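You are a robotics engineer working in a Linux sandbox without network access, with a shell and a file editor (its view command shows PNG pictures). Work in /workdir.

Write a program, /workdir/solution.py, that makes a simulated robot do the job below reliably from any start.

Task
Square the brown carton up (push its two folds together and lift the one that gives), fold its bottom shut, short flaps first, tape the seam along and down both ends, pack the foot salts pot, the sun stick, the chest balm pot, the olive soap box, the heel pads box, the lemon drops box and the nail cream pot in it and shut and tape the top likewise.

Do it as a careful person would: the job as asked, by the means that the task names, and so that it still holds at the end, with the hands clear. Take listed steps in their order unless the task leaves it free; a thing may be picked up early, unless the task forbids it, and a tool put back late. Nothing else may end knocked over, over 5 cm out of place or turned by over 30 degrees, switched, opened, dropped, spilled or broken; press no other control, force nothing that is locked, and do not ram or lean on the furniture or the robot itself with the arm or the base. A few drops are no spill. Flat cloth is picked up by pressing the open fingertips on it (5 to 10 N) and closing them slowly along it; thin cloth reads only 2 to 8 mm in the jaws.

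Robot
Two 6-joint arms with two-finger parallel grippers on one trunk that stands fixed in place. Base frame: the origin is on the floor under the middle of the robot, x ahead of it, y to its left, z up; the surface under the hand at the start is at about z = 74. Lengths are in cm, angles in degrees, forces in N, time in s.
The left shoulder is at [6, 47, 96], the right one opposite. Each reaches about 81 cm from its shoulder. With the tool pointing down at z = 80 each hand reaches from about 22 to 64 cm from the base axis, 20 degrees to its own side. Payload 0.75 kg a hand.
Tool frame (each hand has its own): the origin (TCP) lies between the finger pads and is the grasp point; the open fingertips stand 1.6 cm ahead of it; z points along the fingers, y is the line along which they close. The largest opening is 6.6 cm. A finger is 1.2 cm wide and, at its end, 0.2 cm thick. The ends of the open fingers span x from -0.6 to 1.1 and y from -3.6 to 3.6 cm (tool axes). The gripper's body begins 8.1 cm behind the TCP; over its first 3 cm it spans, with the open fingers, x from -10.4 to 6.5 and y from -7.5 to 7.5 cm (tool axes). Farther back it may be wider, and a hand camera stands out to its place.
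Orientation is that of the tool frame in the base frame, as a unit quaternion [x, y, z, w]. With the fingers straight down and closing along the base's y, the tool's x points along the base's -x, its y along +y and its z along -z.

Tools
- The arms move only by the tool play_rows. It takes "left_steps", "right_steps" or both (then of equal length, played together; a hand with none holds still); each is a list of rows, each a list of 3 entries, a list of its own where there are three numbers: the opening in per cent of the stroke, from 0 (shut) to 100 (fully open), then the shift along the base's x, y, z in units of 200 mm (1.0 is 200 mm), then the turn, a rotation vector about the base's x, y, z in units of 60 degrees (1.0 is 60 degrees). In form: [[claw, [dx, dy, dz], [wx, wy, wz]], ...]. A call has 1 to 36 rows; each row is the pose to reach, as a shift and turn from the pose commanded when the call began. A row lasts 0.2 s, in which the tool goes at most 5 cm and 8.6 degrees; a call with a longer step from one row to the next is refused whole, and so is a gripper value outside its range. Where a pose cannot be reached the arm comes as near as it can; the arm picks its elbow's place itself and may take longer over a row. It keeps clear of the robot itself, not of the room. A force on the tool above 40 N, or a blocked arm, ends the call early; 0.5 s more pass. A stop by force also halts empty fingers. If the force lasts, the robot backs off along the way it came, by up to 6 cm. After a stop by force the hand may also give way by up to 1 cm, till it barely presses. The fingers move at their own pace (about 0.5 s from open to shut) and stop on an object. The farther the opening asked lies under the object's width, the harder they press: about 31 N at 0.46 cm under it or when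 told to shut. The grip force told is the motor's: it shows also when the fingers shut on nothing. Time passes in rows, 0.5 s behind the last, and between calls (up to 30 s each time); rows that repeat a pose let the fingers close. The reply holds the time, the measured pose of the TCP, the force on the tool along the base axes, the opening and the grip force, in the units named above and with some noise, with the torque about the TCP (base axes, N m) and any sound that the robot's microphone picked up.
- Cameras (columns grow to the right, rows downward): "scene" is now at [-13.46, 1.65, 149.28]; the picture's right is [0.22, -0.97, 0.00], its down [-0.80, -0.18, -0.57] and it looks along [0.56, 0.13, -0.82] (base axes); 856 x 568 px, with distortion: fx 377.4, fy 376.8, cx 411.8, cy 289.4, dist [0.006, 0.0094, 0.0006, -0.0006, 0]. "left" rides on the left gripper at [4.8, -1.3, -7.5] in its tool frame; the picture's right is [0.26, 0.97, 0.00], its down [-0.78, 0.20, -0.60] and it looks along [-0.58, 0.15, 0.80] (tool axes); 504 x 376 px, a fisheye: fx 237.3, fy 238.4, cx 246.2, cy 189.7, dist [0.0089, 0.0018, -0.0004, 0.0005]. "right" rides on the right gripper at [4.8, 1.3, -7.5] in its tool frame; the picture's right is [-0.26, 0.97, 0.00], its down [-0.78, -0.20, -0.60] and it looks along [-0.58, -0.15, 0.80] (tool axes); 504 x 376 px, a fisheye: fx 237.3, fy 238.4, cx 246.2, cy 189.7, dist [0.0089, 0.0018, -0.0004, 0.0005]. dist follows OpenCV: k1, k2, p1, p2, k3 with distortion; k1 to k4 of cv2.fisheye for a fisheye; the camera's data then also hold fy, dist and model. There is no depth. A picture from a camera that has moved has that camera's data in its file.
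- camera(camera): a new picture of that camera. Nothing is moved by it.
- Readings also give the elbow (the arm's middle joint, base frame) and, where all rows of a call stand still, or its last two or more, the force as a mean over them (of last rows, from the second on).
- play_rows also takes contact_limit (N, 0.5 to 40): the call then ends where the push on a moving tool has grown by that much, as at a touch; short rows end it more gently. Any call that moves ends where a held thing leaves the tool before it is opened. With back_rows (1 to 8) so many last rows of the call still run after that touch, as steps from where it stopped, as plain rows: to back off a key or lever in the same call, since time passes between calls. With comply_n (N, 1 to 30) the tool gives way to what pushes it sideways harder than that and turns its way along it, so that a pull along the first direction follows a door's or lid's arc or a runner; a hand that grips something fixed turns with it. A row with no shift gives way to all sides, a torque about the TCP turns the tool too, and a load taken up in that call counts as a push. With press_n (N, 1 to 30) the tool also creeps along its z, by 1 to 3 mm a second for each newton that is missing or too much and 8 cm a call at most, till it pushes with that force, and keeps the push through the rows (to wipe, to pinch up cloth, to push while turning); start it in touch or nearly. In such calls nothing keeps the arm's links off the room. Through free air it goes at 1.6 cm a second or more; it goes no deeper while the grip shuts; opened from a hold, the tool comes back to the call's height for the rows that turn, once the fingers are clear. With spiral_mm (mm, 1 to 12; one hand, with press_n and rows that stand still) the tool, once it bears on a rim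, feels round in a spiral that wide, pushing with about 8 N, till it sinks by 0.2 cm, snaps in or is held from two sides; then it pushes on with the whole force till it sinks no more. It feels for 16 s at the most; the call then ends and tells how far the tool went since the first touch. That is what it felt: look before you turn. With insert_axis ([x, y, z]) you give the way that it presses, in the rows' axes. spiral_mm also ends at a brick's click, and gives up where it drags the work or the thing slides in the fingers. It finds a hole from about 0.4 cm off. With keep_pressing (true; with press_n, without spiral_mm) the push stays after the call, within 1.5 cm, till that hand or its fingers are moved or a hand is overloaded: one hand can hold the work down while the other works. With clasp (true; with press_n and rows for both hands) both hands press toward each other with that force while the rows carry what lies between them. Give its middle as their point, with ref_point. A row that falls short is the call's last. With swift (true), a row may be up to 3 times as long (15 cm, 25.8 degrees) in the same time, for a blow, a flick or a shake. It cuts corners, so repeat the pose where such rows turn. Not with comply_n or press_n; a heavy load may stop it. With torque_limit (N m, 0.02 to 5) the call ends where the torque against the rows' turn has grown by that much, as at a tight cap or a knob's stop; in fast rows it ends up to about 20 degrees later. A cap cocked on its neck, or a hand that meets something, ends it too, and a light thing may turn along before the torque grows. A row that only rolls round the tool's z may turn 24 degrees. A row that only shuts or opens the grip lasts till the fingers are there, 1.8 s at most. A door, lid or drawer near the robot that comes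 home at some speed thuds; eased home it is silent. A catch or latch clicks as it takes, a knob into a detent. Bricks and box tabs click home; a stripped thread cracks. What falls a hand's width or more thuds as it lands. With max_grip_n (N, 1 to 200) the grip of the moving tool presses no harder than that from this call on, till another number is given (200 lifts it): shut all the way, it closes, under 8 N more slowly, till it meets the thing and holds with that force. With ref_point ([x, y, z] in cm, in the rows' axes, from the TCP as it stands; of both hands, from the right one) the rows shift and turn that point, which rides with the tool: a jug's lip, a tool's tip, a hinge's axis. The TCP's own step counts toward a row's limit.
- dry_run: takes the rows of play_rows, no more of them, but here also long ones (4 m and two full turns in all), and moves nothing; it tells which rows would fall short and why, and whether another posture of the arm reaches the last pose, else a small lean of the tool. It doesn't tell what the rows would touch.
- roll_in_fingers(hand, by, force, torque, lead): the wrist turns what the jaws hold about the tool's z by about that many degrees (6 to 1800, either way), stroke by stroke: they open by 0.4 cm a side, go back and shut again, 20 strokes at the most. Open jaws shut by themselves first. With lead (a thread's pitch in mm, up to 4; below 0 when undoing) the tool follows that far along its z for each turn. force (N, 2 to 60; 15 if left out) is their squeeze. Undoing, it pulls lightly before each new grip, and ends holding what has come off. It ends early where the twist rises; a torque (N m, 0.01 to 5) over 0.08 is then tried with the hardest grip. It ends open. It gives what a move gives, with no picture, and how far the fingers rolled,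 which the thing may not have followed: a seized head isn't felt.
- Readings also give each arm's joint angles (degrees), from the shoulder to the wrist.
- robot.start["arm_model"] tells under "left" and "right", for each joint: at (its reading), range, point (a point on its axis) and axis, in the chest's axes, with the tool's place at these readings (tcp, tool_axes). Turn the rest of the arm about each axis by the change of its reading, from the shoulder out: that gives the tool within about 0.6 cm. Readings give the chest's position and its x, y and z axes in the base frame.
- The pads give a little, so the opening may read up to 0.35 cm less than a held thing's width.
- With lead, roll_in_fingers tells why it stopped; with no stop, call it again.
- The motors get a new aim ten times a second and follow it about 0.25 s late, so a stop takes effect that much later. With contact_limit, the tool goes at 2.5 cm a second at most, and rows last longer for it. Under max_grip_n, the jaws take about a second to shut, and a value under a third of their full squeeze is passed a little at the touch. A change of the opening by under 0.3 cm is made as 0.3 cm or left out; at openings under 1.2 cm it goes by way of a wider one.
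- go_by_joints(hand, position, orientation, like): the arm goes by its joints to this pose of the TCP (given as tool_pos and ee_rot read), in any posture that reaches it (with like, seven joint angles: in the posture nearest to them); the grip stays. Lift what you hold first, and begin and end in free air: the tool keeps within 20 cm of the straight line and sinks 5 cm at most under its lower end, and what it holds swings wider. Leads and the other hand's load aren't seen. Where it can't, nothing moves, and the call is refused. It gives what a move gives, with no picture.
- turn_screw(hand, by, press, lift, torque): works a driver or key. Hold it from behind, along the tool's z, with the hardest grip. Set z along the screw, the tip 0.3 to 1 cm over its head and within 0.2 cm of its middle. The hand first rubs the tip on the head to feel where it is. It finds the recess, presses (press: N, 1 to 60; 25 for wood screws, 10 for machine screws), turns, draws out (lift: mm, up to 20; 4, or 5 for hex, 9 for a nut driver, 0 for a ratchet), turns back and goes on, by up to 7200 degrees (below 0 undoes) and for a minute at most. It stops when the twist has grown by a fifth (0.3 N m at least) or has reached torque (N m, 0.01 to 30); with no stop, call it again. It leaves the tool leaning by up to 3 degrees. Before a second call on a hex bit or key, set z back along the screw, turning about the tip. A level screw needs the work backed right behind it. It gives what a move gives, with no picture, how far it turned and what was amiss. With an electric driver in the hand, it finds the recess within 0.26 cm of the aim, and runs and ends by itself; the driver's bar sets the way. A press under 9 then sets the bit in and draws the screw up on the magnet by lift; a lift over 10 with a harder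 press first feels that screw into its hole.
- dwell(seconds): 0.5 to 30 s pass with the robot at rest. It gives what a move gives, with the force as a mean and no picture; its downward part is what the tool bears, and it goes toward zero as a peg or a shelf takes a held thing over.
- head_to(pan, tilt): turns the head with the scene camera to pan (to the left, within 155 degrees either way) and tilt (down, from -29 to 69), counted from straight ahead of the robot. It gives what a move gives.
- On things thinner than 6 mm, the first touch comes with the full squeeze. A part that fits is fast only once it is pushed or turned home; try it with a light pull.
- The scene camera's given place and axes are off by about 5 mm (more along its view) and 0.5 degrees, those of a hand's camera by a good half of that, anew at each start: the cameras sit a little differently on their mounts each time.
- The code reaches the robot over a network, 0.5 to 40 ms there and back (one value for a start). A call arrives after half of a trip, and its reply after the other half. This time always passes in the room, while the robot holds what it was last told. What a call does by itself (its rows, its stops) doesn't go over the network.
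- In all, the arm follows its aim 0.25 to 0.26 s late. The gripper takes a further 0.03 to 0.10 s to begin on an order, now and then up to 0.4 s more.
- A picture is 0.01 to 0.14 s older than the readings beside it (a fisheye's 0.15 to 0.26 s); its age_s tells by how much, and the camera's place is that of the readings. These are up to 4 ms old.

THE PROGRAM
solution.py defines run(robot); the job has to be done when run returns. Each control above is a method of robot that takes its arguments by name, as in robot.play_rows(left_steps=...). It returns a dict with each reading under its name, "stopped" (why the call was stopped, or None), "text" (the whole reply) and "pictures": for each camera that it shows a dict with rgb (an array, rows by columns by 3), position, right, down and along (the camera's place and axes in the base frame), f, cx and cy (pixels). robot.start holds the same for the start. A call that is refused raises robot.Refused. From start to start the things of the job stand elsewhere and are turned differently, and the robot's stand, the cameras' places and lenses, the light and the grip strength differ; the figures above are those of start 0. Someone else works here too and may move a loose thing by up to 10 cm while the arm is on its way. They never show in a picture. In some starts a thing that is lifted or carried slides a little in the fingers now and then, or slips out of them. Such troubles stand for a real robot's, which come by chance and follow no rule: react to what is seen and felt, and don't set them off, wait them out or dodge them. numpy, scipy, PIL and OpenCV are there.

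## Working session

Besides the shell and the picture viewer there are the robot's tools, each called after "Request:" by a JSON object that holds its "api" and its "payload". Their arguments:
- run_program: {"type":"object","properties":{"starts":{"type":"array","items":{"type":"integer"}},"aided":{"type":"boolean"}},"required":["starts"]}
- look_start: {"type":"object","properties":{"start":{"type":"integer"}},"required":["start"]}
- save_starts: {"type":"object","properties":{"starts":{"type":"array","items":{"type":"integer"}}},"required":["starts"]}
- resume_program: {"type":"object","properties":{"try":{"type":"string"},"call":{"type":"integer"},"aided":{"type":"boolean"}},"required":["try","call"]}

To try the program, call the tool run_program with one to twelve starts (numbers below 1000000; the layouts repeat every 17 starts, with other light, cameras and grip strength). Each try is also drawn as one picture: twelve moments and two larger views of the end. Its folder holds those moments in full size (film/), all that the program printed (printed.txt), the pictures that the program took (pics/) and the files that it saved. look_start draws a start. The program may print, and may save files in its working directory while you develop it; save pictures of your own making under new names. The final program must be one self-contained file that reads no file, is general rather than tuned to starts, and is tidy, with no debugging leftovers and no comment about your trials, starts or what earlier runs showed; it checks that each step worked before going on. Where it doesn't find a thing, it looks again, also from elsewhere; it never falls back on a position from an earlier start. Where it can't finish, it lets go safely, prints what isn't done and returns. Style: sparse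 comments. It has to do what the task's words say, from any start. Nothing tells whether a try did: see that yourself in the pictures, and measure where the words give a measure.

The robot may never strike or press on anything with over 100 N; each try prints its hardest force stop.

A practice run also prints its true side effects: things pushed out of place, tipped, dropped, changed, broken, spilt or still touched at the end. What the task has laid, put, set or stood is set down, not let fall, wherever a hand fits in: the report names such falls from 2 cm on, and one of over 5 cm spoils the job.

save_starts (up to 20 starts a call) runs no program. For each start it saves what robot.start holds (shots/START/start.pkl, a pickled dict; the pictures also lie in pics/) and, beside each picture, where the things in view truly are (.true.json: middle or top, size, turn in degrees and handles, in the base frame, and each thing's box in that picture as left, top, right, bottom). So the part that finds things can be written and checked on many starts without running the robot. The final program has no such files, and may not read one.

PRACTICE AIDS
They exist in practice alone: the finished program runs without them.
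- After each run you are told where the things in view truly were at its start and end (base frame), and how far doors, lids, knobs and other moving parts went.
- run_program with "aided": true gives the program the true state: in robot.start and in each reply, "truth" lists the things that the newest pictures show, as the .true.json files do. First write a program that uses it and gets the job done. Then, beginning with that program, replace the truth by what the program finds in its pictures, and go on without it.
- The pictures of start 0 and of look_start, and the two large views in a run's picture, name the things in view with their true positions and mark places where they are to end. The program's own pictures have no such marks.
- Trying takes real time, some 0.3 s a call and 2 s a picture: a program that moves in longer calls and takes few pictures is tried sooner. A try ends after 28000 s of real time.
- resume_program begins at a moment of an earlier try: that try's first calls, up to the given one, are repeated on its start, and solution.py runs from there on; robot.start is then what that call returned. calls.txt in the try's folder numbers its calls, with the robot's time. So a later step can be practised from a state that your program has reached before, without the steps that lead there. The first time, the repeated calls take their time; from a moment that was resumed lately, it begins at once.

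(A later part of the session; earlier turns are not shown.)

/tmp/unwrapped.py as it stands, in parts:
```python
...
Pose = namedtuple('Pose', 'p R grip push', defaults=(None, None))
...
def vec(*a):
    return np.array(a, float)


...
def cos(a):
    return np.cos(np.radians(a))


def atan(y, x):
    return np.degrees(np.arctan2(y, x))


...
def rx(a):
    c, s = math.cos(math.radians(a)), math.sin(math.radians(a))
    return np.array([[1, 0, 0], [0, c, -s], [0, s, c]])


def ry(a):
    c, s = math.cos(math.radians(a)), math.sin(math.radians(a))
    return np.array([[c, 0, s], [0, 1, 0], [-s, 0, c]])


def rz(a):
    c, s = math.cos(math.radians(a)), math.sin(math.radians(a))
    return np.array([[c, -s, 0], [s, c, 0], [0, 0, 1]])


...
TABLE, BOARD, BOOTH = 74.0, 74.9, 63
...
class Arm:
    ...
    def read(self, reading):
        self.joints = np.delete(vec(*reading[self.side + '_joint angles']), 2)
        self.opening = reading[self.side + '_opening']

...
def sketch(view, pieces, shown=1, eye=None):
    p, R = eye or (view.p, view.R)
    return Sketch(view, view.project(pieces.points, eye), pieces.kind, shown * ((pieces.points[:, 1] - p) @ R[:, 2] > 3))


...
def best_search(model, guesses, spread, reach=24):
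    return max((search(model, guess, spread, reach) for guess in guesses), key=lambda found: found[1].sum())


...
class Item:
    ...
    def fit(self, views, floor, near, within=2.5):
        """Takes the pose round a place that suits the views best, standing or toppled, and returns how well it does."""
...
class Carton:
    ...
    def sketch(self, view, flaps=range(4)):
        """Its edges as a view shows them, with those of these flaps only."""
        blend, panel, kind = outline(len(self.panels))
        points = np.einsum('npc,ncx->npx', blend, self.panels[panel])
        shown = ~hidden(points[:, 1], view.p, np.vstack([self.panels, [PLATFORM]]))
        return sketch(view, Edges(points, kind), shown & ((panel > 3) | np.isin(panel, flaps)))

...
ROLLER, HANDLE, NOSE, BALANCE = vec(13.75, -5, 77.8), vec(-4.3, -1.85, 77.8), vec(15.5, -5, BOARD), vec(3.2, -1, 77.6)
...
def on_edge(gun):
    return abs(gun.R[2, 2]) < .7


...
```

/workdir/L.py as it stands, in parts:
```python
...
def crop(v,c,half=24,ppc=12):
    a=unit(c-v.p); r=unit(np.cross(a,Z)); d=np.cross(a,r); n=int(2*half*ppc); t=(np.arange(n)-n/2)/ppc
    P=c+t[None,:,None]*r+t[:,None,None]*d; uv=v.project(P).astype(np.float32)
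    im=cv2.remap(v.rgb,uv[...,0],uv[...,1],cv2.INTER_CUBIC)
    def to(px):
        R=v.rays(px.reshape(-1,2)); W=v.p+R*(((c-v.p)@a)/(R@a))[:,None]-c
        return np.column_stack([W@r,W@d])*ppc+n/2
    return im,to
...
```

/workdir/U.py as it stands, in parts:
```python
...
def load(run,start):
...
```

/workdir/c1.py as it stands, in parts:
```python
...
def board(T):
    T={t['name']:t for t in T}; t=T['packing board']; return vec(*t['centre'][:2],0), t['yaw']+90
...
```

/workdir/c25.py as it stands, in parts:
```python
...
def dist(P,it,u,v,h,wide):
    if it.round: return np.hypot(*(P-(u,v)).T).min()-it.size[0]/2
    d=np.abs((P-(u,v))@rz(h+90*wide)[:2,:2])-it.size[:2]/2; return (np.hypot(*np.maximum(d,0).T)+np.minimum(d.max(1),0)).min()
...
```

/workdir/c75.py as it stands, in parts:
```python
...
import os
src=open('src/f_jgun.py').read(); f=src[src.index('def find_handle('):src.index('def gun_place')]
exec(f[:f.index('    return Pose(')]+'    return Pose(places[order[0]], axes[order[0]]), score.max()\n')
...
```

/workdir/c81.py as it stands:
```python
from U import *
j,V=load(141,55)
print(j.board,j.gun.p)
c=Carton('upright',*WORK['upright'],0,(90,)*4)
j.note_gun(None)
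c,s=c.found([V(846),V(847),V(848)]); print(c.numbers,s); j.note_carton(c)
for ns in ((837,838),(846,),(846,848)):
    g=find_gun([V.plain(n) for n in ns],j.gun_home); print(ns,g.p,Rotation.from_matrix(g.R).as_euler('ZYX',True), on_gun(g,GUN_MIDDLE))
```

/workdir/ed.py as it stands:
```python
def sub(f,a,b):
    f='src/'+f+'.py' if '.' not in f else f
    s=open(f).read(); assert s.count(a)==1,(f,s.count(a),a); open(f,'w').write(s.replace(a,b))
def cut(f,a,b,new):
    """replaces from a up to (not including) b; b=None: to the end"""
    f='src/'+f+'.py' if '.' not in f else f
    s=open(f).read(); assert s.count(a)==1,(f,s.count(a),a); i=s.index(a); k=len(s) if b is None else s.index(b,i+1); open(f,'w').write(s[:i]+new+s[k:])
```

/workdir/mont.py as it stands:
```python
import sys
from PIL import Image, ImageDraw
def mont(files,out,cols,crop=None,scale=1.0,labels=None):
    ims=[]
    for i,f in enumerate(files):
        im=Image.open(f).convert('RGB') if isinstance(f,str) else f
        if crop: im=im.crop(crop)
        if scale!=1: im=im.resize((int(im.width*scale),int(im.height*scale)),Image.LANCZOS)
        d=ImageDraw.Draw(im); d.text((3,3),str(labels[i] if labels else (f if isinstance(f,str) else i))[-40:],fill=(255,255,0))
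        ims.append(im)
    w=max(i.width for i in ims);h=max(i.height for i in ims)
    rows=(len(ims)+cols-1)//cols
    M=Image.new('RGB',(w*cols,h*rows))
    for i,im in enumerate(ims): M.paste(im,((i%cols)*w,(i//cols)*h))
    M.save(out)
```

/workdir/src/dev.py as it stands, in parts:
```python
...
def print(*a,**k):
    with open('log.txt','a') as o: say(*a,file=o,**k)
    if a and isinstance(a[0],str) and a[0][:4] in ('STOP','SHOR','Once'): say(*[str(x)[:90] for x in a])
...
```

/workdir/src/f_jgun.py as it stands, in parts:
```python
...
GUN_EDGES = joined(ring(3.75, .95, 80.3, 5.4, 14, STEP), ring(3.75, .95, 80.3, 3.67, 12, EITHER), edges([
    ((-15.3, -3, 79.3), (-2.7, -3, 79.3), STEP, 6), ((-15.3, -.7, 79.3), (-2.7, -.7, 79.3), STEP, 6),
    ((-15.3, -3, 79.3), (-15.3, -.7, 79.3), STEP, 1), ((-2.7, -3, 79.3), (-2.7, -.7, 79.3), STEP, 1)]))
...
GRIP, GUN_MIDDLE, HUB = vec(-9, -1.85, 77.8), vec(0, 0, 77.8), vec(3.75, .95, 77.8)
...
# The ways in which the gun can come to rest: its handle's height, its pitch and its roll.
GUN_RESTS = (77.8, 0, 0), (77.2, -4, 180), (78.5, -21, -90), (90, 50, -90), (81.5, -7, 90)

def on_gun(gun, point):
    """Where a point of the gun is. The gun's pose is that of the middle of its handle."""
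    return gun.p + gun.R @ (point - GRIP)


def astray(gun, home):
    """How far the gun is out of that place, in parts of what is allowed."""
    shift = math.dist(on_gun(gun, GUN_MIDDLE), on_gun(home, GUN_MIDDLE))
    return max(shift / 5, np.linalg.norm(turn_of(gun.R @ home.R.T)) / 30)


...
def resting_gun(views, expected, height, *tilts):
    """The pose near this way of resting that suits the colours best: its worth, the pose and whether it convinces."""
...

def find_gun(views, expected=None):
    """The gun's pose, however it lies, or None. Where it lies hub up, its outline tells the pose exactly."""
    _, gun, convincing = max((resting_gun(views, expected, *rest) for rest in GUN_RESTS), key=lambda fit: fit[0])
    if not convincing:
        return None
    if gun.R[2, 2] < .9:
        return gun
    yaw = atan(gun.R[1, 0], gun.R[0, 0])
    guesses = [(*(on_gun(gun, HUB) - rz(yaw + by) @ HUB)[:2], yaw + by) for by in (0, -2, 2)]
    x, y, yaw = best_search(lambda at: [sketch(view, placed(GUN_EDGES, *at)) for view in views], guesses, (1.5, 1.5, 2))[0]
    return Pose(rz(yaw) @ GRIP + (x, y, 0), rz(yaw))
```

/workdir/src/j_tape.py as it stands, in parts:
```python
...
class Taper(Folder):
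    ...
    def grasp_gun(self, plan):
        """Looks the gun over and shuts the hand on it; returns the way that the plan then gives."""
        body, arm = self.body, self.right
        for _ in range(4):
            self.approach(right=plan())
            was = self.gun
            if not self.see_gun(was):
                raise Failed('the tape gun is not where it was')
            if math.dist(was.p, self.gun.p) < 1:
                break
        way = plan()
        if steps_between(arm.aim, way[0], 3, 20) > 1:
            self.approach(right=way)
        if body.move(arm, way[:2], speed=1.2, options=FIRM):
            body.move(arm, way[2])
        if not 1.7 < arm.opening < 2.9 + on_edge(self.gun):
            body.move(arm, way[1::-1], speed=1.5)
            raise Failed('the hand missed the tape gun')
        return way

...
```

View /workdir/v/a.png

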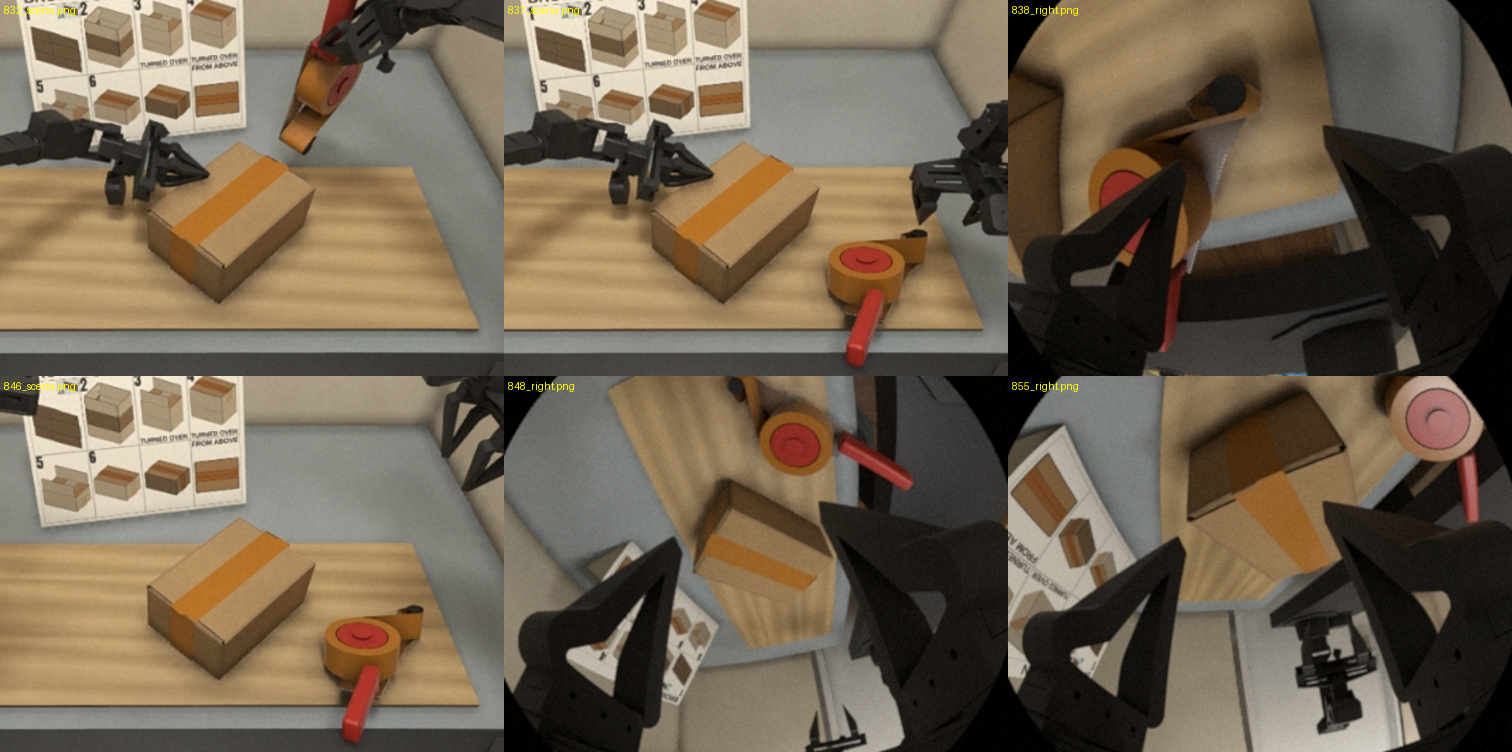

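```bash
cd /workdir && cat > c82.py <<'EOF'
# the scene pictures before put_gun_back, and the durations of the landing calls
import sys,glob,re
from PIL import Image, ImageDraw
from mont import mont
ims=[];lab=[]
for d in sorted(glob.glob('runs/127_start*')+glob.glob('runs/141_start*')):
    P=sorted((int(f.split('/')[-1].split('_')[0]),f) for f in glob.glob(d+'/pics/*.png'))[3:]
    C=[l.split() for l in open(d+'/calls.txt')]; cams=[int(c[0]) for c in C if c[3]=='camera']; name=dict(zip(cams,P))
    dt=lambda n: float(C[n-1][1])-float(C[n-2][1])
    lone=[n for n in cams if 'scene' in name[n][1] and n+1 not in name and n-1 not in name and n>300]
    out=[]
    for a,b in zip(lone,lone[1:]):
        if 11<b-a<18 and not any(a<n<b for n in cams) and dt(a+5)>4:
            nxt=min(n for n in cams if n>b); out.append(' '.join(f'{dt(n):.1f}' for n in range(b+1,nxt)))
            if d[5:] in sys.argv[1:]:
                for n in (a,b): ims.append(Image.open(name[n][1]).convert('RGB').crop((510,40,680,260)).resize((340,440),Image.BICUBIC)); lab.append(f'{d[5:]} {name[n][0]}')
    print(d[5:],' | '.join(out))
mont(ims,'v/a.png',4,labels=lab)
EOF
python c82.py 127_start44 141_start55 141_start56
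```

```text
Traceback (most recent call last):
  File "/workdir/c82.py", line 10, in <module>
    lone=[n for n in cams if 'scene' in name[n][1] and n+1 not in name and n-1 not in name and n>300]
                                        ~~~~^^^
KeyError: 8
```

View /workdir/v/a.png

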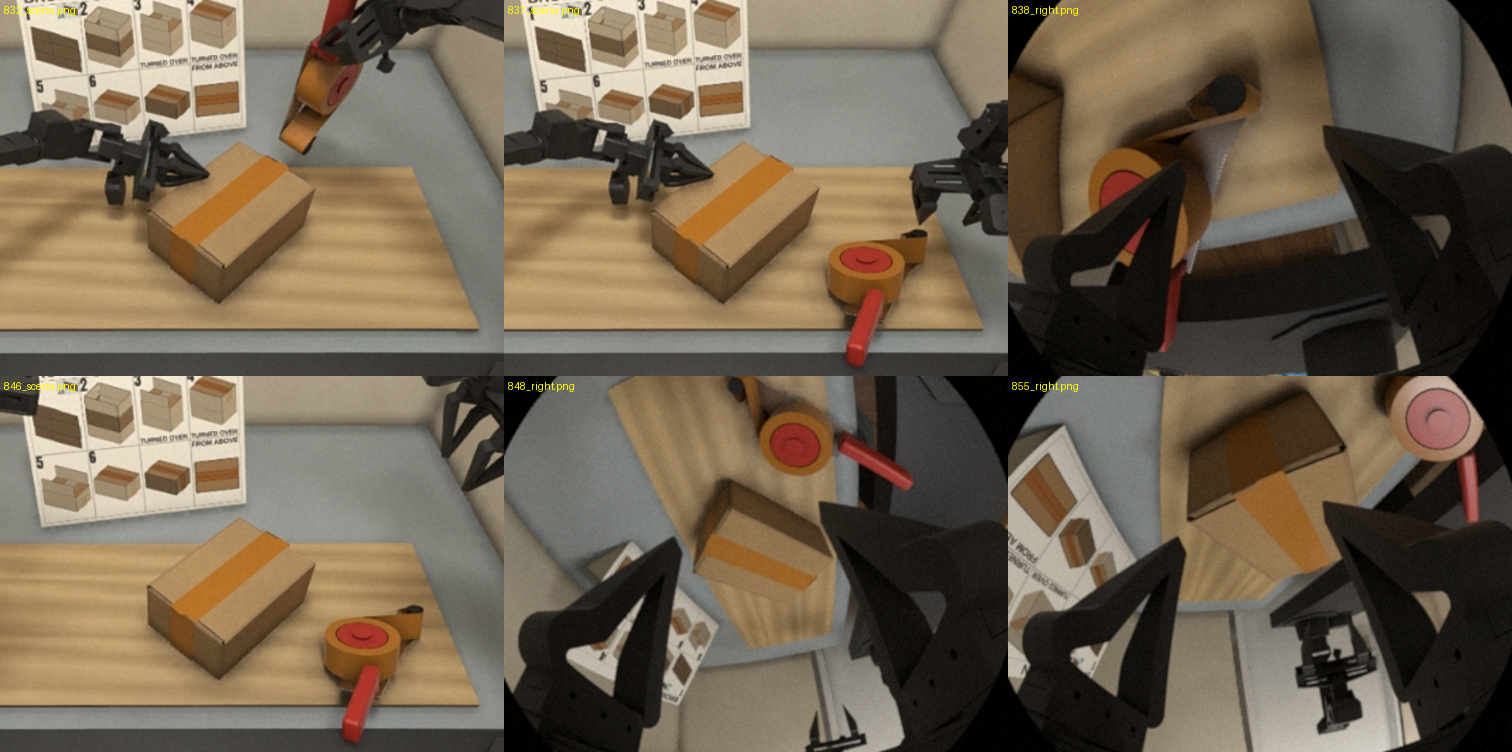

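```bash
cd /workdir && sed -i "s/    dt=lambda/    if len(P)!=len(cams): continue\n    dt=lambda/" c82.py && python c82.py 127_start44 141_start55 141_start56; df -h /workdir | tail -1
```

```text
141_start44 4.6 0.8 5.1 1.3 1.3
141_start46 4.7 0.7 5.1 1.7 1.6 | 4.6 5.1 1.8 1.5
141_start49 4.9 0.7 5.1 1.3 1.4 | 4.7 0.7 5.1 1.3 1.4
141_start50 4.8 0.7 5.2 1.5 1.5 | 4.7 0.7 5.1 1.7 1.6
141_start51 4.6 0.8 0.7 5.1 1.3 1.5
141_start52 4.7 0.7 4.9 1.3 1.6 | 4.7 0.7 5.1 1.3 1.5
141_start53 4.7 5.1 1.1 1.7 | 4.7 0.7 5.1 1.3 1.6 | 4.6 0.7 5.2 1.1 1.5
141_start54 
141_start55 4.7 0.8 0.7 5.2 1.1 1.3 | 4.6 2.0 1.4 1.7
141_start56 4.7 1.0 5.0 1.3 1.3 | 4.6 5.0 1.3 1.3
141_start57 4.7 0.7 0.7 5.1 1.3 1.4 | 4.7 5.1 1.3 1.3
141_start58 4.8 0.7 5.1 1.3 1.7 | 4.7 0.7 5.1 1.4 1.5
/dev/vda        252G  3.6G   78G   5% /
```

View /workdir/v/a.png

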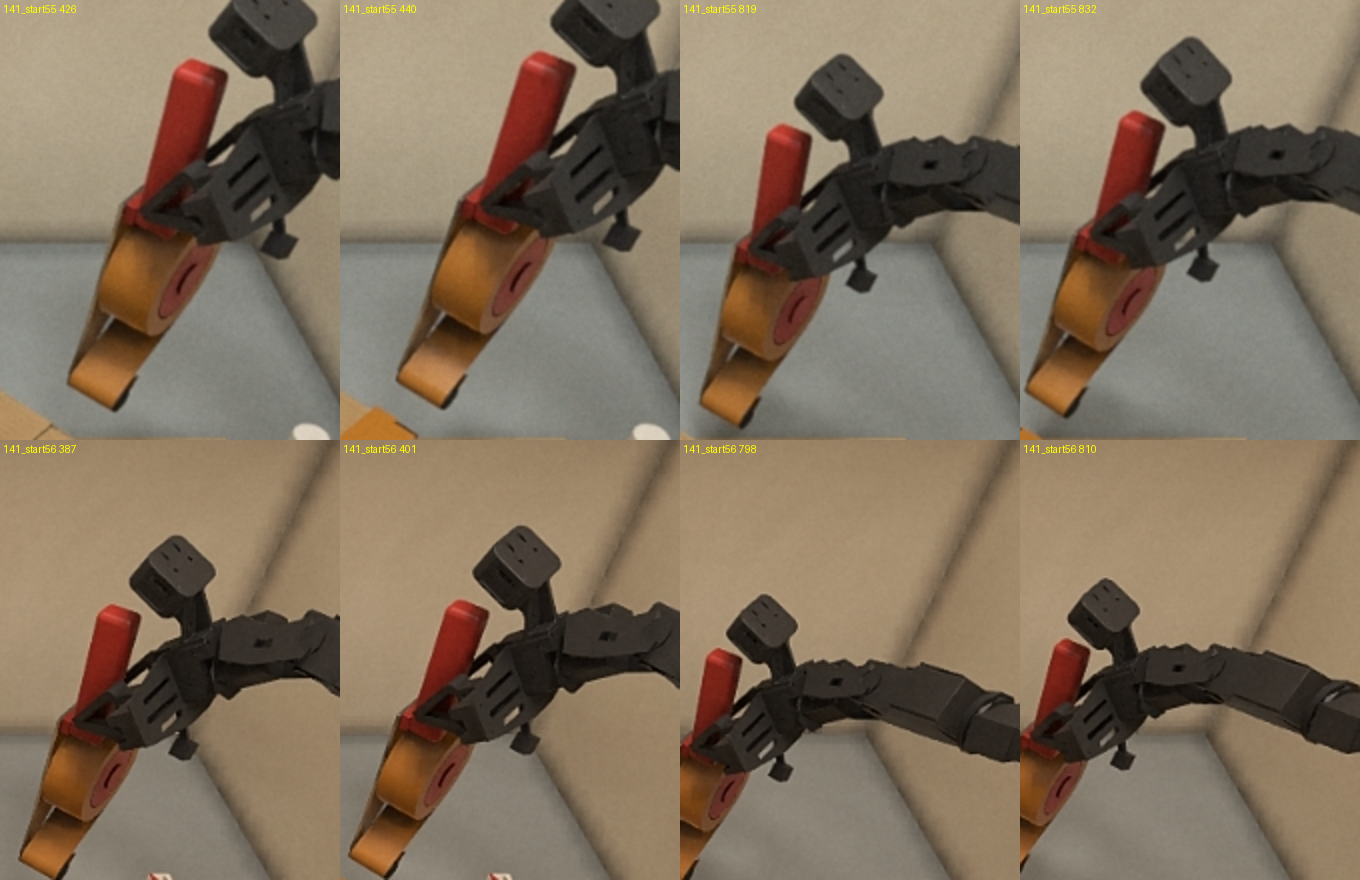

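```bash
cd /workdir && cat e3.py e4.py; grep -n "def furniture" -A14 src/b_space.py; grep -n "def placed" -A6 src/e_calib.py;  grep -n "def best_search" -A6 src/e_calib.py; sed -n 80,140p src/dev.py; cat > solution.py <<'EOF'
def run(robot):
    print(robot.start['text'][:900])
EOF
```

```text
def run(robot):
    global END,JOB
    robot=Spy(robot); j=restore(STATE,robot); JOB=j
    for k,v in vars(Job(robot)).items(): vars(j).setdefault(k,v)
    upgrade(j); b=j.body; arm=j.right; j.gun_hold=gun_hold(DROOP)
    for it in j.items: vars(it).setdefault('lost_at',None)
    b.hop(arm,arm.joints); b.hop(j.left,j.left.joints); j.park(j.left); say(j.do(j.stow_gun)); j.reopened(); j.park(j.left)
    for k in DROPS:
        try:
            way=j.grasp_gun(j.gun_way); arm.load=GUN_WEIGHT/2,np.zeros(3)
            j.with_gun(way[3:6],speed=1.2,options={'max_grip_n':10},hold=1); j.with_gun(way[5],options=FIRM,hold=2)
            n=int(k); j.with_gun(way[5:n+1]+([between(way[n],way[n+1],k-n)] if k>n else []),speed=1.5,spin=5)
            b.grip(arm,STROKE); arm.empty(); j.note_gun(None); j.withdraw(); j.see_carton(); save(j,f'e{k}'); j.seek_gun(); g=j.gun
            say('drop',k,robot.n,fm(g.p),fm(Rotation.from_matrix(g.R).as_euler('ZYX',True),0)); save(j,f'd{k}')
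            t=j.do(j.stow_gun); say('  ->',t,robot.n,f'{j.gun_astray():.2f}')
            if t: break
            if j.carton.shut: j.reopened()
            j.make_ready_to_fold(); j.park(j.left)
        except Exception as e:
            import traceback; print(traceback.format_exc()); say('FAILED',k,repr(e),[f.name for f in traceback.extract_tb(e.__traceback__)][1:]); break
DROPS=[8,9,8.5,7.8]
def run(robot):
    global END,JOB
    robot=Spy(robot); j=restore(STATE,robot); JOB=j
    b=j.body; arm=j.right
    b.hop(arm,arm.joints); way=j.grasp_gun(j.retrieving_way)
    for i,P in enumerate(way[3:-1]):
        for Q in ([between(arm.aim,P,.4),P] if i==0 else [P]):
            ok=b.move(arm,Q,speed=1.2,spin=5,options=SWIVEL if i<6 else FIRM); r=robot.last; robot.tag=str(i); robot.camera(camera='scene'); t=robot.T.get('red tape gun')
            if t:
                h,c=vec(*t['handles'][0]),vec(*t['centre']); d=unit(c-h)
                print(i,ok,fm(arm.pose.p),'err',fm(arm.pose.p-Q.p),f"o{arm.opening:.2f} g{r['right_grip_force']}",'h',fm((h-arm.pose.p)),'dir',fm(d,2),r['right_ft_force'],*b.sounds); b.sounds=[]
            if not ok: return
    j.leave_gun(way[-1])
GRIPN=10
19:def furniture(middle):
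20-    """Table, platform, the arms' feet and the booth's walls, for a booth round that y."""
21-    return [between_corners(*corners) for corners in (
22-        ((-50, -99, 0), (120, 99, TABLE)), ((-50, -99, 0), (18.8, 99, 83.3)),
23-        ((0, 40, 0), (13, 54, 99)), ((0, -54, 0), (13, -40, 99)),
24-        ((-50, middle + BOOTH - .5, 0), (120, 150, 200)), ((-50, -150, 0), (120, middle - BOOTH + .5, 200)))]
25-
26-
27-def hand_balls(pose, grip, fingers=True):
28-    """The hand as balls, each a row of its middle and radius."""
29-    balls = np.vstack([PALM, FINGERS + np.outer(np.sign(FINGERS[:, 1]), (0, grip / 2, 0, 0))]) if fingers else PALM
30-    return carried(balls, pose)
31-
32-
33-def carried(balls, pose):
11:def placed(pieces, x, y, yaw, z=0):
12-    return pieces._replace(points=pieces.points @ rz(yaw).T + (x, y, z))
13-
14-
15-def joined(*parts):
16-    return Edges(*map(np.concatenate, zip(*parts)))
17-
30:def best_search(model, guesses, spread, reach=24):
31-    return max((search(model, guess, spread, reach) for guess in guesses), key=lambda found: found[1].sum())
32-
33-
34-def from_head(view, pieces, eye=None):
35-    """Sketches the pieces that the robot's own platform leaves in the head's sight."""
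36-    return [sketch(view, pieces, pieces.points[:, 1, 0] > 23, eye)]
    s=f'{r.n} {tag} read{fm((a.pose.p+a.pose.R@(-h.p@h.R)-c.top)@c.R)}'
    try:
        c1,n1=tbox(j.body,END)
        if 'left '+END+' flap' not in r.T and not ('front '+END+' flap' in r.T): raise KeyError
        j.tb=c1,n1
    except KeyError: c1,n1=getattr(j,'tb',(c.top,c.R[:,1]))
    if 'red tape gun' in r.T:
        o,G=guntrue(j.body); B=np.column_stack([np.cross(n1,Z),n1,Z]); u=G[:,0]@B; ut=G[:,0]@a.pose.R
        s+=f' true{fm((o-c1)@B)} lean{atan(-u[1],-u[2]):.0f} side{57*u[0]:.0f} droop{atan(ut[2],ut[0]):.0f} box{fm(((c1-c.top)@c.R)[:2])}'
    print(s,flaps(j.body)[:17],*j.body.sounds); j.body.sounds=[]
_take=Body.take
def take_logged(s,reply):
    row=[]
    for h,a in s.arms.items():
        q=np.delete(vec(*reply[h+'_joint angles']),2); qc=min(inverse(h,a.sent.p,a.sent.R) or [q],key=lambda x:np.abs(wrap(x-q)).max())
        if h+'_ft_force' in reply: row.append((h,q,wrap(qc-q),vec(*reply[h+'_ft_force']),vec(*reply[h+'_wrist_torque']),a.aim.push))
    if isinstance(s.robot,Spy):
        with open('forces.pkl','ab') as o: pickle.dump((s.robot.n,reply['stopped'],row),o)
    return _take(s,reply)
Body.take=take_logged
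_track=Item.track
def track_logged(it,view):
    was=it.centre; ok=_track(it,view); JOB and itemlog(JOB,it,was,ok); return ok
Item.track=track_logged; JOB=None
def itemlog(j,it,was,ok):
    r=j.body.robot; t=r.T.get(it.name); R=j.carton.R if j.carton else np.eye(3)
    print(r.n,it.name[:4],ok,f'{it.score:.2f}',fm(it.centre),'seen',fm((it.centre-was)@R),f'tilt{it.tilt:.0f}',*(['true',fm((vec(*t['centre'])+(CX,0,0)-was)@R),f"tilt{t['tilt']}"] if t else []))
CX=-.3
def cartonlog(j,c,score,views):
    r=j.body.robot; print(r.n,'carton',fm(c.numbers),f'{score:.0f}',r.T.get('inside',{}).get('top'),r.T.get('inside',{}).get('yaw'))
def holdlog(j,it,arm,hold,h):
    r=j.body.robot; P=arm.pose; a,b=it.held(P,hold),it.held(P,h); t=r.T.get(it.name)
    print(r.n,'hold',it.name[:4],f'{it.score:.2f} o{arm.opening:.1f}',fm((b.centre-a.centre)@P.R),f'tilt{b.tilt:.0f}',*(['true',fm((vec(*t['centre'])+(CX,0,0)-a.centre)@P.R),f"tilt{t['tilt']}"] if t else []))
_pers=Porter.persevere
def pers(j,*a):
    ok=_pers(j,*a); save(j,f'c{j.body.robot.n}'); return ok
Porter.persevere=pers
def safe(f):
    def g(*a):
        try: return f(*a)
        except Exception as e: print('logger',f.__name__,repr(e))
    return g
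itemlog,holdlog,cartonlog,gunlog,tcart=map(safe,(itemlog,holdlog,cartonlog,gunlog,tcart)); Job.dev=safe(dev)
_inspect=Bench.inspect
def inspect_logged(j,it,view):
    r=j.body.robot; r.tag='inspect'; ok=_inspect(j,it,view); t=r.T.get(it.name); print(r.n,'inspect',it.name[:4],ok,fm(it.centre),f'tilt{it.tilt:.0f}',*([t['centre'],t['tilt']] if t else [])); return ok
Bench.inspect=inspect_logged

def gunseen(j):
    t=j.body.robot.T.get('red tape gun'); g=j.gun
    print(j.body.robot.n,'gun',fm(g.p),fm(Rotation.from_matrix(g.R).as_euler('ZYX',True),0),f'astray {j.gun_astray():.2f}',*(['true',t['handles'][0],t['centre'],t['yaw'],t['tilt']] if t else []))
gunseen=safe(gunseen)
def upgrade(j):
    for k in ('gun','gun_home'):
        g=getattr(j,k)
        if g is not None and not isinstance(g,Pose): setattr(j,k,Pose(rz(g[2])@GRIP+(g[0],g[1],0),rz(g[2])))
    j.gun_home=j.gun_home or j.gun
    return j
Job.gun_astray=lambda j: astray(j.gun,j.gun_home) if j.gun and j.gun_home else -1
```

Request:
{"api": "resume_program", "payload": {"try": "141_start55", "call": 788, "aided": true}}

```text
start 55: the program ran to its end; ended at 1266 s after 0 calls; force stops 0; side effects: pk carton front top is still touched; pk gun is still touched; picture: runs/142_start55/film.png
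truly, at the start (base frame, cm): foot salts pot middle [58.7, -1.2, 78.6], turned -24.0 degrees; brown carton inside top [38.0, 6.0, 82.7], turned -90.0 degrees; sun stick middle [62.8, -23.2, 77.9], turned 92.0 degrees; chest balm pot middle [60.6, 33.2, 76.8], turned -178.0 degrees; olive soap box middle [33.7, 31.1, 78.6], turned 66.0 degrees; heel pads box middle [56.9, -26.5, 78.4], turned 78.0 degrees; lemon drops box middle [42.3, -29.1, 77.9], turned 69.0 degrees; nail cream pot middle [37.9, 22.3, 77.4], turned -175.0 degrees; brown carton back bottom flap middle [33.6, -9.0, 76.0], turned to 0.0 degrees (shut 90.0, open 0.0); brown carton back wall middle [42.5, -9.0, 76.0], turned to 178.0 degrees (shut 90.0, open 0.0); brown carton left bottom flap middle [34.0, 9.5, 75.7], turned to 0.0 degrees (shut 90.0, open 0.0); brown carton left wall middle [42.5, 9.5, 75.7], turned to 2.0 degrees (shut 90.0, open 0.0); packing board middle [42.5, -1.5, 74.4], turned -90.0 degrees; brown carton back top flap middle [51.4, -9.0, 76.0], turned to 0.0 degrees (shut 90.0, open 0.0); brown carton front bottom flap middle [33.6, 6.0, 75.1], turned to 0.0 degrees (shut 90.0, open 0.0); brown carton left top flap middle [51.0, 9.5, 75.7], turned to 0.0 degrees (shut 90.0, open 0.0)
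truly, at the end (base frame, cm): brown carton middle [48.0, -6.0, 80.1], turned -46.0 degrees; foot salts pot middle [50.3, -14.1, 79.4], turned -65.0 degrees; brown carton inside top [42.5, -11.4, 75.7], turned -46.0 degrees; chest balm pot middle [39.9, -13.8, 77.3], turned -12.0 degrees; olive soap box middle [41.0, -5.7, 79.4], turned -59.0 degrees; lemon drops box middle [45.0, -18.4, 78.6], turned -3.0 degrees; nail cream pot middle [45.9, -8.7, 77.7], turned -91.0 degrees; brown carton front top flap middle [45.3, -8.7, 85.2], turned to 90.3 degrees (shut 90.0, open 0.0); brown carton left top flap middle [37.6, -6.2, 84.8], turned to 90.0 degrees (shut 90.0, open 0.0); brown carton right top flap middle [47.7, -16.9, 84.8], turned to 90.0 degrees (shut 90.0, open 0.0); brown carton back top flap middle [40.1, -14.4, 85.2], turned to 90.3 degrees (shut 90.0, open 0.0); brown carton front bottom flap middle [45.3, -8.7, 75.1], turned to 90.0 degrees (shut 90.0, open 0.0); packing board middle [42.5, -1.5, 74.4], turned -90.0 degrees; brown carton left wall middle [34.9, -3.6, 80.1], turned to 88.1 degrees (shut 90.0, open 0.0); brown carton left bottom flap middle [37.6, -6.2, 75.4], turned to 89.7 degrees (shut 90.0, open 0.0); brown carton right wall middle [50.5, -19.6, 80.1], turned to 88.1 degrees (shut 90.0, open 0.0)
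truly, parts that move: brown carton back bottom flap turns from 90 (shut) to 0 (open) degrees: 0 at the start, -8 to 90.4 on the way, 90 at the end; brown carton back wall turns from 90 (shut) to 0 (open) degrees: 178 at the start, 45 to 178 on the way, 91.9 at the end; brown carton left bottom flap turns from 90 (shut) to 0 (open) degrees: 0 at the start, 0 to 111.8 on the way, 89.7 at the end; brown carton left wall turns from 90 (shut) to 0 (open) degrees: 2 at the start, 2 to 135 on the way, 88.1 at the end; brown carton back top flap turns from 90 (shut) to 0 (open) degrees: 0 at the start, -103 to 90.3 on the way, 90.3 at the end; brown carton front bottom flap turns from 90 (shut) to 0 (open) degrees: 0 at the start, -2.1 to 90.3 on the way, 90 at the end; brown carton left top flap turns from 90 (shut) to 0 (open) degrees: 0 at the start, 0 to 101.7 on the way, 90 at the end; brown carton front top flap turns from 90 (shut) to 0 (open) degrees: 0 at the start, -89.4 to 90.3 on the way, 90.3 at the end
time_s: 1266.1
left_tool_pos: [46.6, -6.57, 85.86]
left_ee_rot: [-0.545, 0.611, -0.392, -0.419]
left_ft_force: [-4.3, 3.0, 2.5]
left_wrist_torque: [0.05, -0.05, 0.13]
left_opening: 0.03
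left_grip_force: 0.1
left_joint angles: [39.5, 57.5, 0.0, 61.3, 86.9, 51.1, 67.1]
left_elbow: [28.0, 28.89, 107.12]
right_tool_pos: [37.58, -35.9, 96.16]
right_ee_rot: [0.966, -0.216, -0.131, -0.045]
right_ft_force: [-6.0, -1.2, -1.7]
right_wrist_torque: [-0.07, -0.2, -0.02]
right_opening: 0.0
right_grip_force: 25.8
right_joint angles: [12.8, 5.6, 0.0, 103.7, 11.1, 82.4, -144.6]
right_elbow: [14.58, -44.99, 125.3]
right joints allow a turn about the tool's z of: [320.0, -30.0]
chest position: [-0.01, 0.01, 96.0]
chest axes: [[1.0, 0.0, 0.0001], [0.0, 1.0, -0.0001], [-0.0001, 0.0001, 1.0]]
head pan, tilt: [0.1, 49.9]
stopped in row 6 (right hand): the held thing left the tool; the commanded pose is now the
```

```bash
cd /workdir && cat c79.py; ls -t c7*.py | head; cat c77.py c76.py | head -60; ls -d runs/13[0-9]_* runs/12[89]_* runs/140_* | tr '\n' ' '
```

```text
from L import *
import sys,os
j=ck(131,10,'d7'); ims=[]
def V(s):
    v=trueview(j,s); v.wood=j.body.wood[s[2]]; return v
def show(v,g,c):
    im,to=crop(v,c,half=20,ppc=9)
    if g:
      for it,p in ((GUN_HANDLE,g.p),(GUN_ROLL,on_gun(g,HUB))):
        px=to(v.project(p+it.corners@g.R.T))
        for a,b,*_ in it.rims: cv2.line(im,tuple(px[a].astype(int).tolist()),tuple(px[b].astype(int).tolist()),(0,255,0),1,cv2.LINE_AA)
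    return Image.fromarray(im)
for a in sys.argv[1:]:
    run,ns=a.split(':'); S={s[0]:s for s in shots(run,10)}; ss=[S[int(n)] for n in ns.split(',')]; views=[V(s) for s in ss]
    t=time.time(); g=find_gun(views,j.gun_home if os.environ.get('EXP') else None); T=[x for s in ss for x in s[4] or [] if x['name']=='red tape gun']
    print(a,g and fm(on_gun(g,GRIP-.75*X)),T and (T[0]['handles'],T[0]['centre'],T[0]['yaw'],T[0]['tilt']),round(time.time()-t,1))
    ims+=[show(v,g,on_gun(g,GUN_MIDDLE) if g else vec(50,-35,78)) for v in views]
mont(ims,'v/a.png',4)
c79.py
c77.py
c78.py
c76.py
c75.py
c74.py
c73.py
c72.py
c71.py
c70.py
from L import *
from fake import Fake
import sys; j=upgrade(ck(int(sys.argv[1]),10,sys.argv[2])); j.body.robot=Fake(); arm=j.right; j.left.q=j.left.posture(PARKED["left"],j.left.q)
names=['board','table','plat','f1','f2','w1','w2']+[k for k in j.body.things if k not in GUN_PARTS]
def why(way):
    blocks=j.body.obstacles(*GUN_PARTS); T=j.body.things
    best=(-99,'noposture')
    for q in arm.postures(way[1],3):
        (b,a),(af,bb)=arm.follow(q,way[:1]),arm.follow(q,way[2:])
        c=[(a/6,'joint0'),(bb/6,f'joint {len(af)} {fm(af[-1],0)}'),(gap(hand_balls(way[1], STROKE), [T['gun roll'], T['gun head']]),'roll')]
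        for i,p in enumerate(b+af):
            B=padded(arm.balls(p,STROKE)); c+=[(gap(B,[k]),f'{n}@{i-len(b)}/{len(af)}') for n,k in zip(names,blocks)]
        c+=[(gap(dangling(p),[k])+.5,f'dang {n}@{i}') for i,p in enumerate(filled(way[5:10])) for n,k in list(zip(names,blocks))[2:]]
        best=max(best,min(c))
    return best
g=j.gun
W=list(toppling_ways(g) if on_edge(g) else hoisting_ways(g,j.gun_home))
r=sorted([why(w) for w in W[::1 if on_edge(g) else 5]],reverse=True)
print([(round(float(a),1),b) for a,b in r[:6]])
from L import *
from fake import Fake
import sys
j=upgrade(ck(126,10,'s5')); j.body.robot=Fake(); 
print(j.gun_home.p, turn_of(j.gun_home.R), j.board, j.carton.top, {k:fm(b.centre) for k,b in j.body.things.items()}, j.left.q)
print(dangling(Pose(vec(0,0,100),DOWN)).round(1))
rng=np.random.default_rng(1)
for rest in ((0,0),(0,180),(-21,-90),(-7,90)):
  ok=0;n=0;fails=[];tt=[]
  while n<14:
    R=Rotation.from_euler('ZYX',(rng.normal(-20,50),*rest),True).as_matrix(); c=vec(rng.uniform(30,62),rng.uniform(-48,-24),77.8)
    g=Pose(c-9*R[:,0]*(1,1,0),R); g=g._replace(p=vec(*g.p[:2],{0:77.8,180:77.4,-90:76.5+2,90:81.5}[rest[1]]))
    B=carried(GUN_BALLS,Pose(g.p-R@GRIP,R))
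    if gap(B,j.body.obstacles(*GUN_PARTS)[2:])<0: continue
    j.note_gun(g); n+=1; t=time.time()
    try: w=j.retrieving_way(); ok+=1
    except Failed: fails.append(fm(g.p,0)+f'{atan(R[1,0],R[0,0]):.0f}')
    tt.append(time.time()-t)
  print(rest,ok,n,fm(tt),fails)
runs/128_start44 runs/129_start44 runs/130_start46 runs/131_start10 runs/132_start10 runs/133_start10 runs/134_start10 runs/135_start10 runs/136_start10 runs/137_start10 runs/138_start10 runs/139_start10 runs/140_start10 
```

```bash
cd /workdir && python - <<'EOF'
from ed import *
cut('f_jgun','def find_gun(views',None,'') if False else None
s=open('src/f_jgun.py').read()
s=s[:s.index('def find_gun(views')]+'''def hub_up(x, y, yaw, pitch=0, roll=0, up=0):
    """The pose of a gun with its hub there and its nose on the board."""
    R = rz(yaw) @ ry(pitch) @ rx(roll)
    return Pose(vec(x, y, BOARD + up + R[2] @ (HUB - NOSE)) + R @ (GRIP - HUB), R)


def outlined_gun(views, gun, pitches, spread):
    """The pose near a rough one whose outline suits the views best, and its score."""
    def model(x):
        lying = hub_up(*x)
        return [sketch(view, GUN_EDGES._replace(points=lying.p + (GUN_EDGES.points - GRIP) @ lying.R.T)) for view in views]

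    hub, yaw, guesses = on_gun(gun, HUB), atan(gun.R[1, 0], gun.R[0, 0]), []
    for pitch, by in itertools.product(pitches, (0, -2, 2)):
        sight, height = hub - views[0].p, on_gun(hub_up(0, 0, 0, pitch), HUB)[2]
        guesses.append((*(hub + sight * (height - hub[2]) / sight[2])[:2], yaw + by, pitch, 0, 0)[:len(spread)])
    x, score = best_search(model, guesses, spread)  #D print('  outline', fm(x), score.sum())
    return hub_up(*x), score.sum()


def find_gun(views, expected=None):
    """The gun's pose, however it lies, or None. Hub up, flat or leaning on something, its outline tells the pose exactly."""
    _, gun, convincing = max((resting_gun(views, expected, *rest) for rest in GUN_RESTS), key=lambda fit: fit[0])
    if not convincing:
        return None
    if gun.R[2, 2] < .8:
        return gun
    flat, score = outlined_gun(views, gun, (0,), (1.5, 1.5, 2))
    if len(views) < 2 or (expected and astray(flat, expected) < .5 and expected.R[2, 2] == 1):
        return flat
    leaning, better = outlined_gun(views, gun, (8, 16, 24), (1.2, 1.2, 2, 4, 5, .4))
    return leaning if better > 1.15 * score and leaning.R[2, 2] < cos(5) else flat
'''
s=s.replace("GUN_RESTS = (77.8, 0, 0), ","GUN_RESTS = (77.8, 0, 0), (84, 15, 0), ")
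open('src/f_jgun.py','w').write(s)
EOF
python c81.py
```

```text
[41.94 -1.74 -0.38] [ 34.14 -42.23  77.8 ]
[ 42.17 -11.81  44.14   0.    90.    90.    90.    90.  ] 89.41189656347633
   [1.02 0.  ] [1.1  0.14] (22.1,-28.2,77.8,330.0,4.4,-5.6)
   [1.27 0.12] [1.09 0.17] (21.1,-27.0,83.8,327.5,22.3,-6.2)
   [1.19 0.  ] [0.61 0.  ] (23.1,-29.2,77.0,336.6,-11.0,179.3)
   [1.05 0.  ] [0.57 0.  ] (22.3,-28.4,79.3,327.0,-18.4,-83.9)
   [0.99 0.  ] [0.56 0.  ] (28.1,-27.7,89.3,306.2,42.5,-90.0)
   [1.44 0.  ] [0. 0.] (27.1,-30.2,82.0,336.9,-17.0,89.2)
  outline (32.6,-31.0,-30.6) 22.623750212279997
  outline (32.1,-31.3,-32.6,17.4,-18.6,0.1) 41.98085584053999
(837, 838) [ 20.63 -27.1   83.99] [-32.65  17.43 -18.57] [ 28.66 -30.16  80.73]
   [1.04] [1.13] (22.5,-28.6,77.0,328.5,4.0,-2.0)
   [1.26] [1.17] (20.9,-27.1,83.9,327.8,18.2,-14.7)
   [1.53] [0.54] (25.1,-30.2,76.2,332.3,-1.3,176.1)
   [1.23] [0.53] (23.2,-28.8,77.7,325.7,-17.2,-91.7)
   [0.92] [0.57] (27.5,-27.3,90.3,306.5,43.4,-89.7)
   [1.41] [0.] (27.0,-30.2,82.0,335.8,-13.6,82.7)
  outline (33.9,-31.5,-29.7) 19.97636300512268
(846,) [ 21.4  -27.65  77.8 ] [-29.71   0.     0.  ] [ 30.13 -30.5   77.8 ]
   [0.88 1.45] [1.1  0.82] (20.8,-27.2,80.4,327.4,5.8,-12.0)
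   [1.17 1.67] [1.05 1.01] (20.8,-27.1,83.6,326.1,18.9,-8.0)
   [0.   0.75] [1.13 1.16] (20.2,-26.0,78.5,348.2,-3.2,181.3)
   [1.   0.99] [0.56 0.19] (22.2,-27.7,80.0,322.9,-15.8,-84.4)
   [0.   0.72] [0.73 0.35] (27.9,-33.1,90.4,8.0,56.4,-83.6)
   [0.94 1.4 ] [0.5  0.17] (21.0,-27.4,80.7,327.6,1.2,90.0)
  outline (32.4,-30.7,-30.1) 32.95608582690921
  outline (32.1,-31.3,-32.9,17.5,-18.5,0.1) 56.15137159168488
(846, 848) [ 20.64 -27.04  84.05] [-32.89  17.55 -18.52] [ 28.65 -30.13  80.78]
```

```bash
cd /workdir && python - <<'EOF'
from ed import *
sub('f_jgun','''    if len(views) < 2 or (expected and astray(flat, expected) < .5 and expected.R[2, 2] == 1):
        return flat
''','')
sub('f_jgun',"better > 1.15 * score and leaning.R[2, 2] < cos(5)","better > 1.2 * score and leaning.R[2, 2] < cos(8)")
sub('f_jgun',"(1.2, 1.2, 2, 4, 5, .4)","(1.2, 1.2, 2, 4, 7, .4)")
sub('j_tape',"2.9 + on_edge(self.gun)","2.9 + (self.gun.R[2, 2] < 1)")
EOF
cat > c83.py <<'EOF'
from U import *
import sys,io,contextlib
from multiprocessing import Pool
def one(st):
    out=[]
    with contextlib.redirect_stdout(io.StringIO()): j,V=load(141,st)
    N=sorted(V.F); sets=[(N[0],)]
    for n in N:
        if V.F[n][0]=='right' and V.F.get(n-1,[0])[0]=='scene' and n>300:
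            v=V.plain(n)
            if v.p[2]<100 and math.dist(v.p[:2],j.gun_home.p[:2])<14: sets.append((n-1,n))
    for ns in sets:
        s=io.StringIO()
        with contextlib.redirect_stdout(s): t=time.time(); g=find_gun([V.plain(n) for n in ns],j.gun_home if len(ns)>1 else None)
        o=[l.split() for l in s.getvalue().splitlines() if 'outline' in l]
        out.append(f"{ns[0]}:{astray(g,j.gun_home):.2f}{'L' if g.R[2,2]<1 else ''} {float(o[0][2]):.0f}/{float(o[1][2]):.0f}" if g and o else f'{ns} {g}')
    return f'{st} '+'  '.join(out)+f' {time.time()-t:.1f}s'
with Pool(4) as p: say(*p.map(one,[44,46,*range(49,59)]),sep='\n')
EOF
nproc; OMP_NUM_THREADS=1 python c83.py; python c81.py | grep -v "^   "
```

```text
2
44 9:0.00 31/31  409:0.12 43/44  438:0.26 42/42  844:0.26 42/43  873:0.16 40/41 3.7s
46 9:0.00 30/30  397:0.06 38/40  425:0.30 37/38  787:0.29 39/40  814:0.38 38/39 3.2s
49 9:0.00 26/26  350:0.05 38/41  379:0.15 37/38  749:0.15 39/42  777:0.39 40/41 2.8s
50 9:0.00 30/30  407:0.03 32/33  436:0.22 32/36  845:0.22 32/33  897:0.03 44/48  953:0.07 32/33  980:0.20 32/37 3.5s
51 9:0.00 28/29  382:0.07 33/36  411:0.30 30/34  769:0.30 30/35  799:0.26 30/33 1.3s
52 9:0.00 30/30  373:0.13 35/35  401:0.27 33/34  789:0.33 43/44  817:0.25 33/36 3.3s
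53 9:0.00 30/30  402:0.05 37/28  429:0.28 36/40  791:0.27 37/40  820:0.40 37/38  850:0.41 37/27  878:0.22 37/26 2.8s
54 9:0.00 30/30  385:0.03 33/33 2.3s
55 9:0.00 31/30  417:0.03 43/44  447:0.25 41/42  811:0.25 44/44  837:3.63L 23/42 3.1s
56 9:0.00 28/28  378:0.05 40/42  407:0.18 39/33  789:0.18 41/43  815:0.22 40/41 1.1s
57 9:0.00 30/30  410:0.03 37/33  440:0.16 35/32  811:0.13 37/38  838:0.06 35/37 1.1s
58 9:0.00 28/29  382:0.04 39/29  410:0.16 37/26  773:0.17 38/42  801:0.15 36/39 1.2s
[41.94 -1.74 -0.38] [ 34.14 -42.23  77.8 ]
[ 42.17 -11.81  44.14   0.    90.    90.    90.    90.  ] 89.41189656347633
  outline (32.6,-31.0,-30.6) 22.623750212279997
  outline (32.1,-31.3,-32.6,17.4,-18.7,0.1) 41.78189486521032
(837, 838) [ 20.62 -27.09  84.01] [-32.64  17.43 -18.73] [ 28.65 -30.15  80.75]
  outline (33.9,-31.5,-29.7) 19.97636300512268
  outline (32.2,-31.2,-32.4,17.6,-18.1,-0.1) 31.27292268387925
(846,) [ 20.75 -27.07  83.96] [-32.39  17.62 -18.06] [ 28.78 -30.09  80.69]
  outline (32.4,-30.7,-30.1) 32.95608582690921
  outline (32.1,-31.3,-32.9,17.6,-18.8,0.1) 56.11960241189185
(846, 848) [ 20.64 -27.04  84.09] [-32.92  17.64 -18.79] [ 28.64 -30.13  80.79]
```

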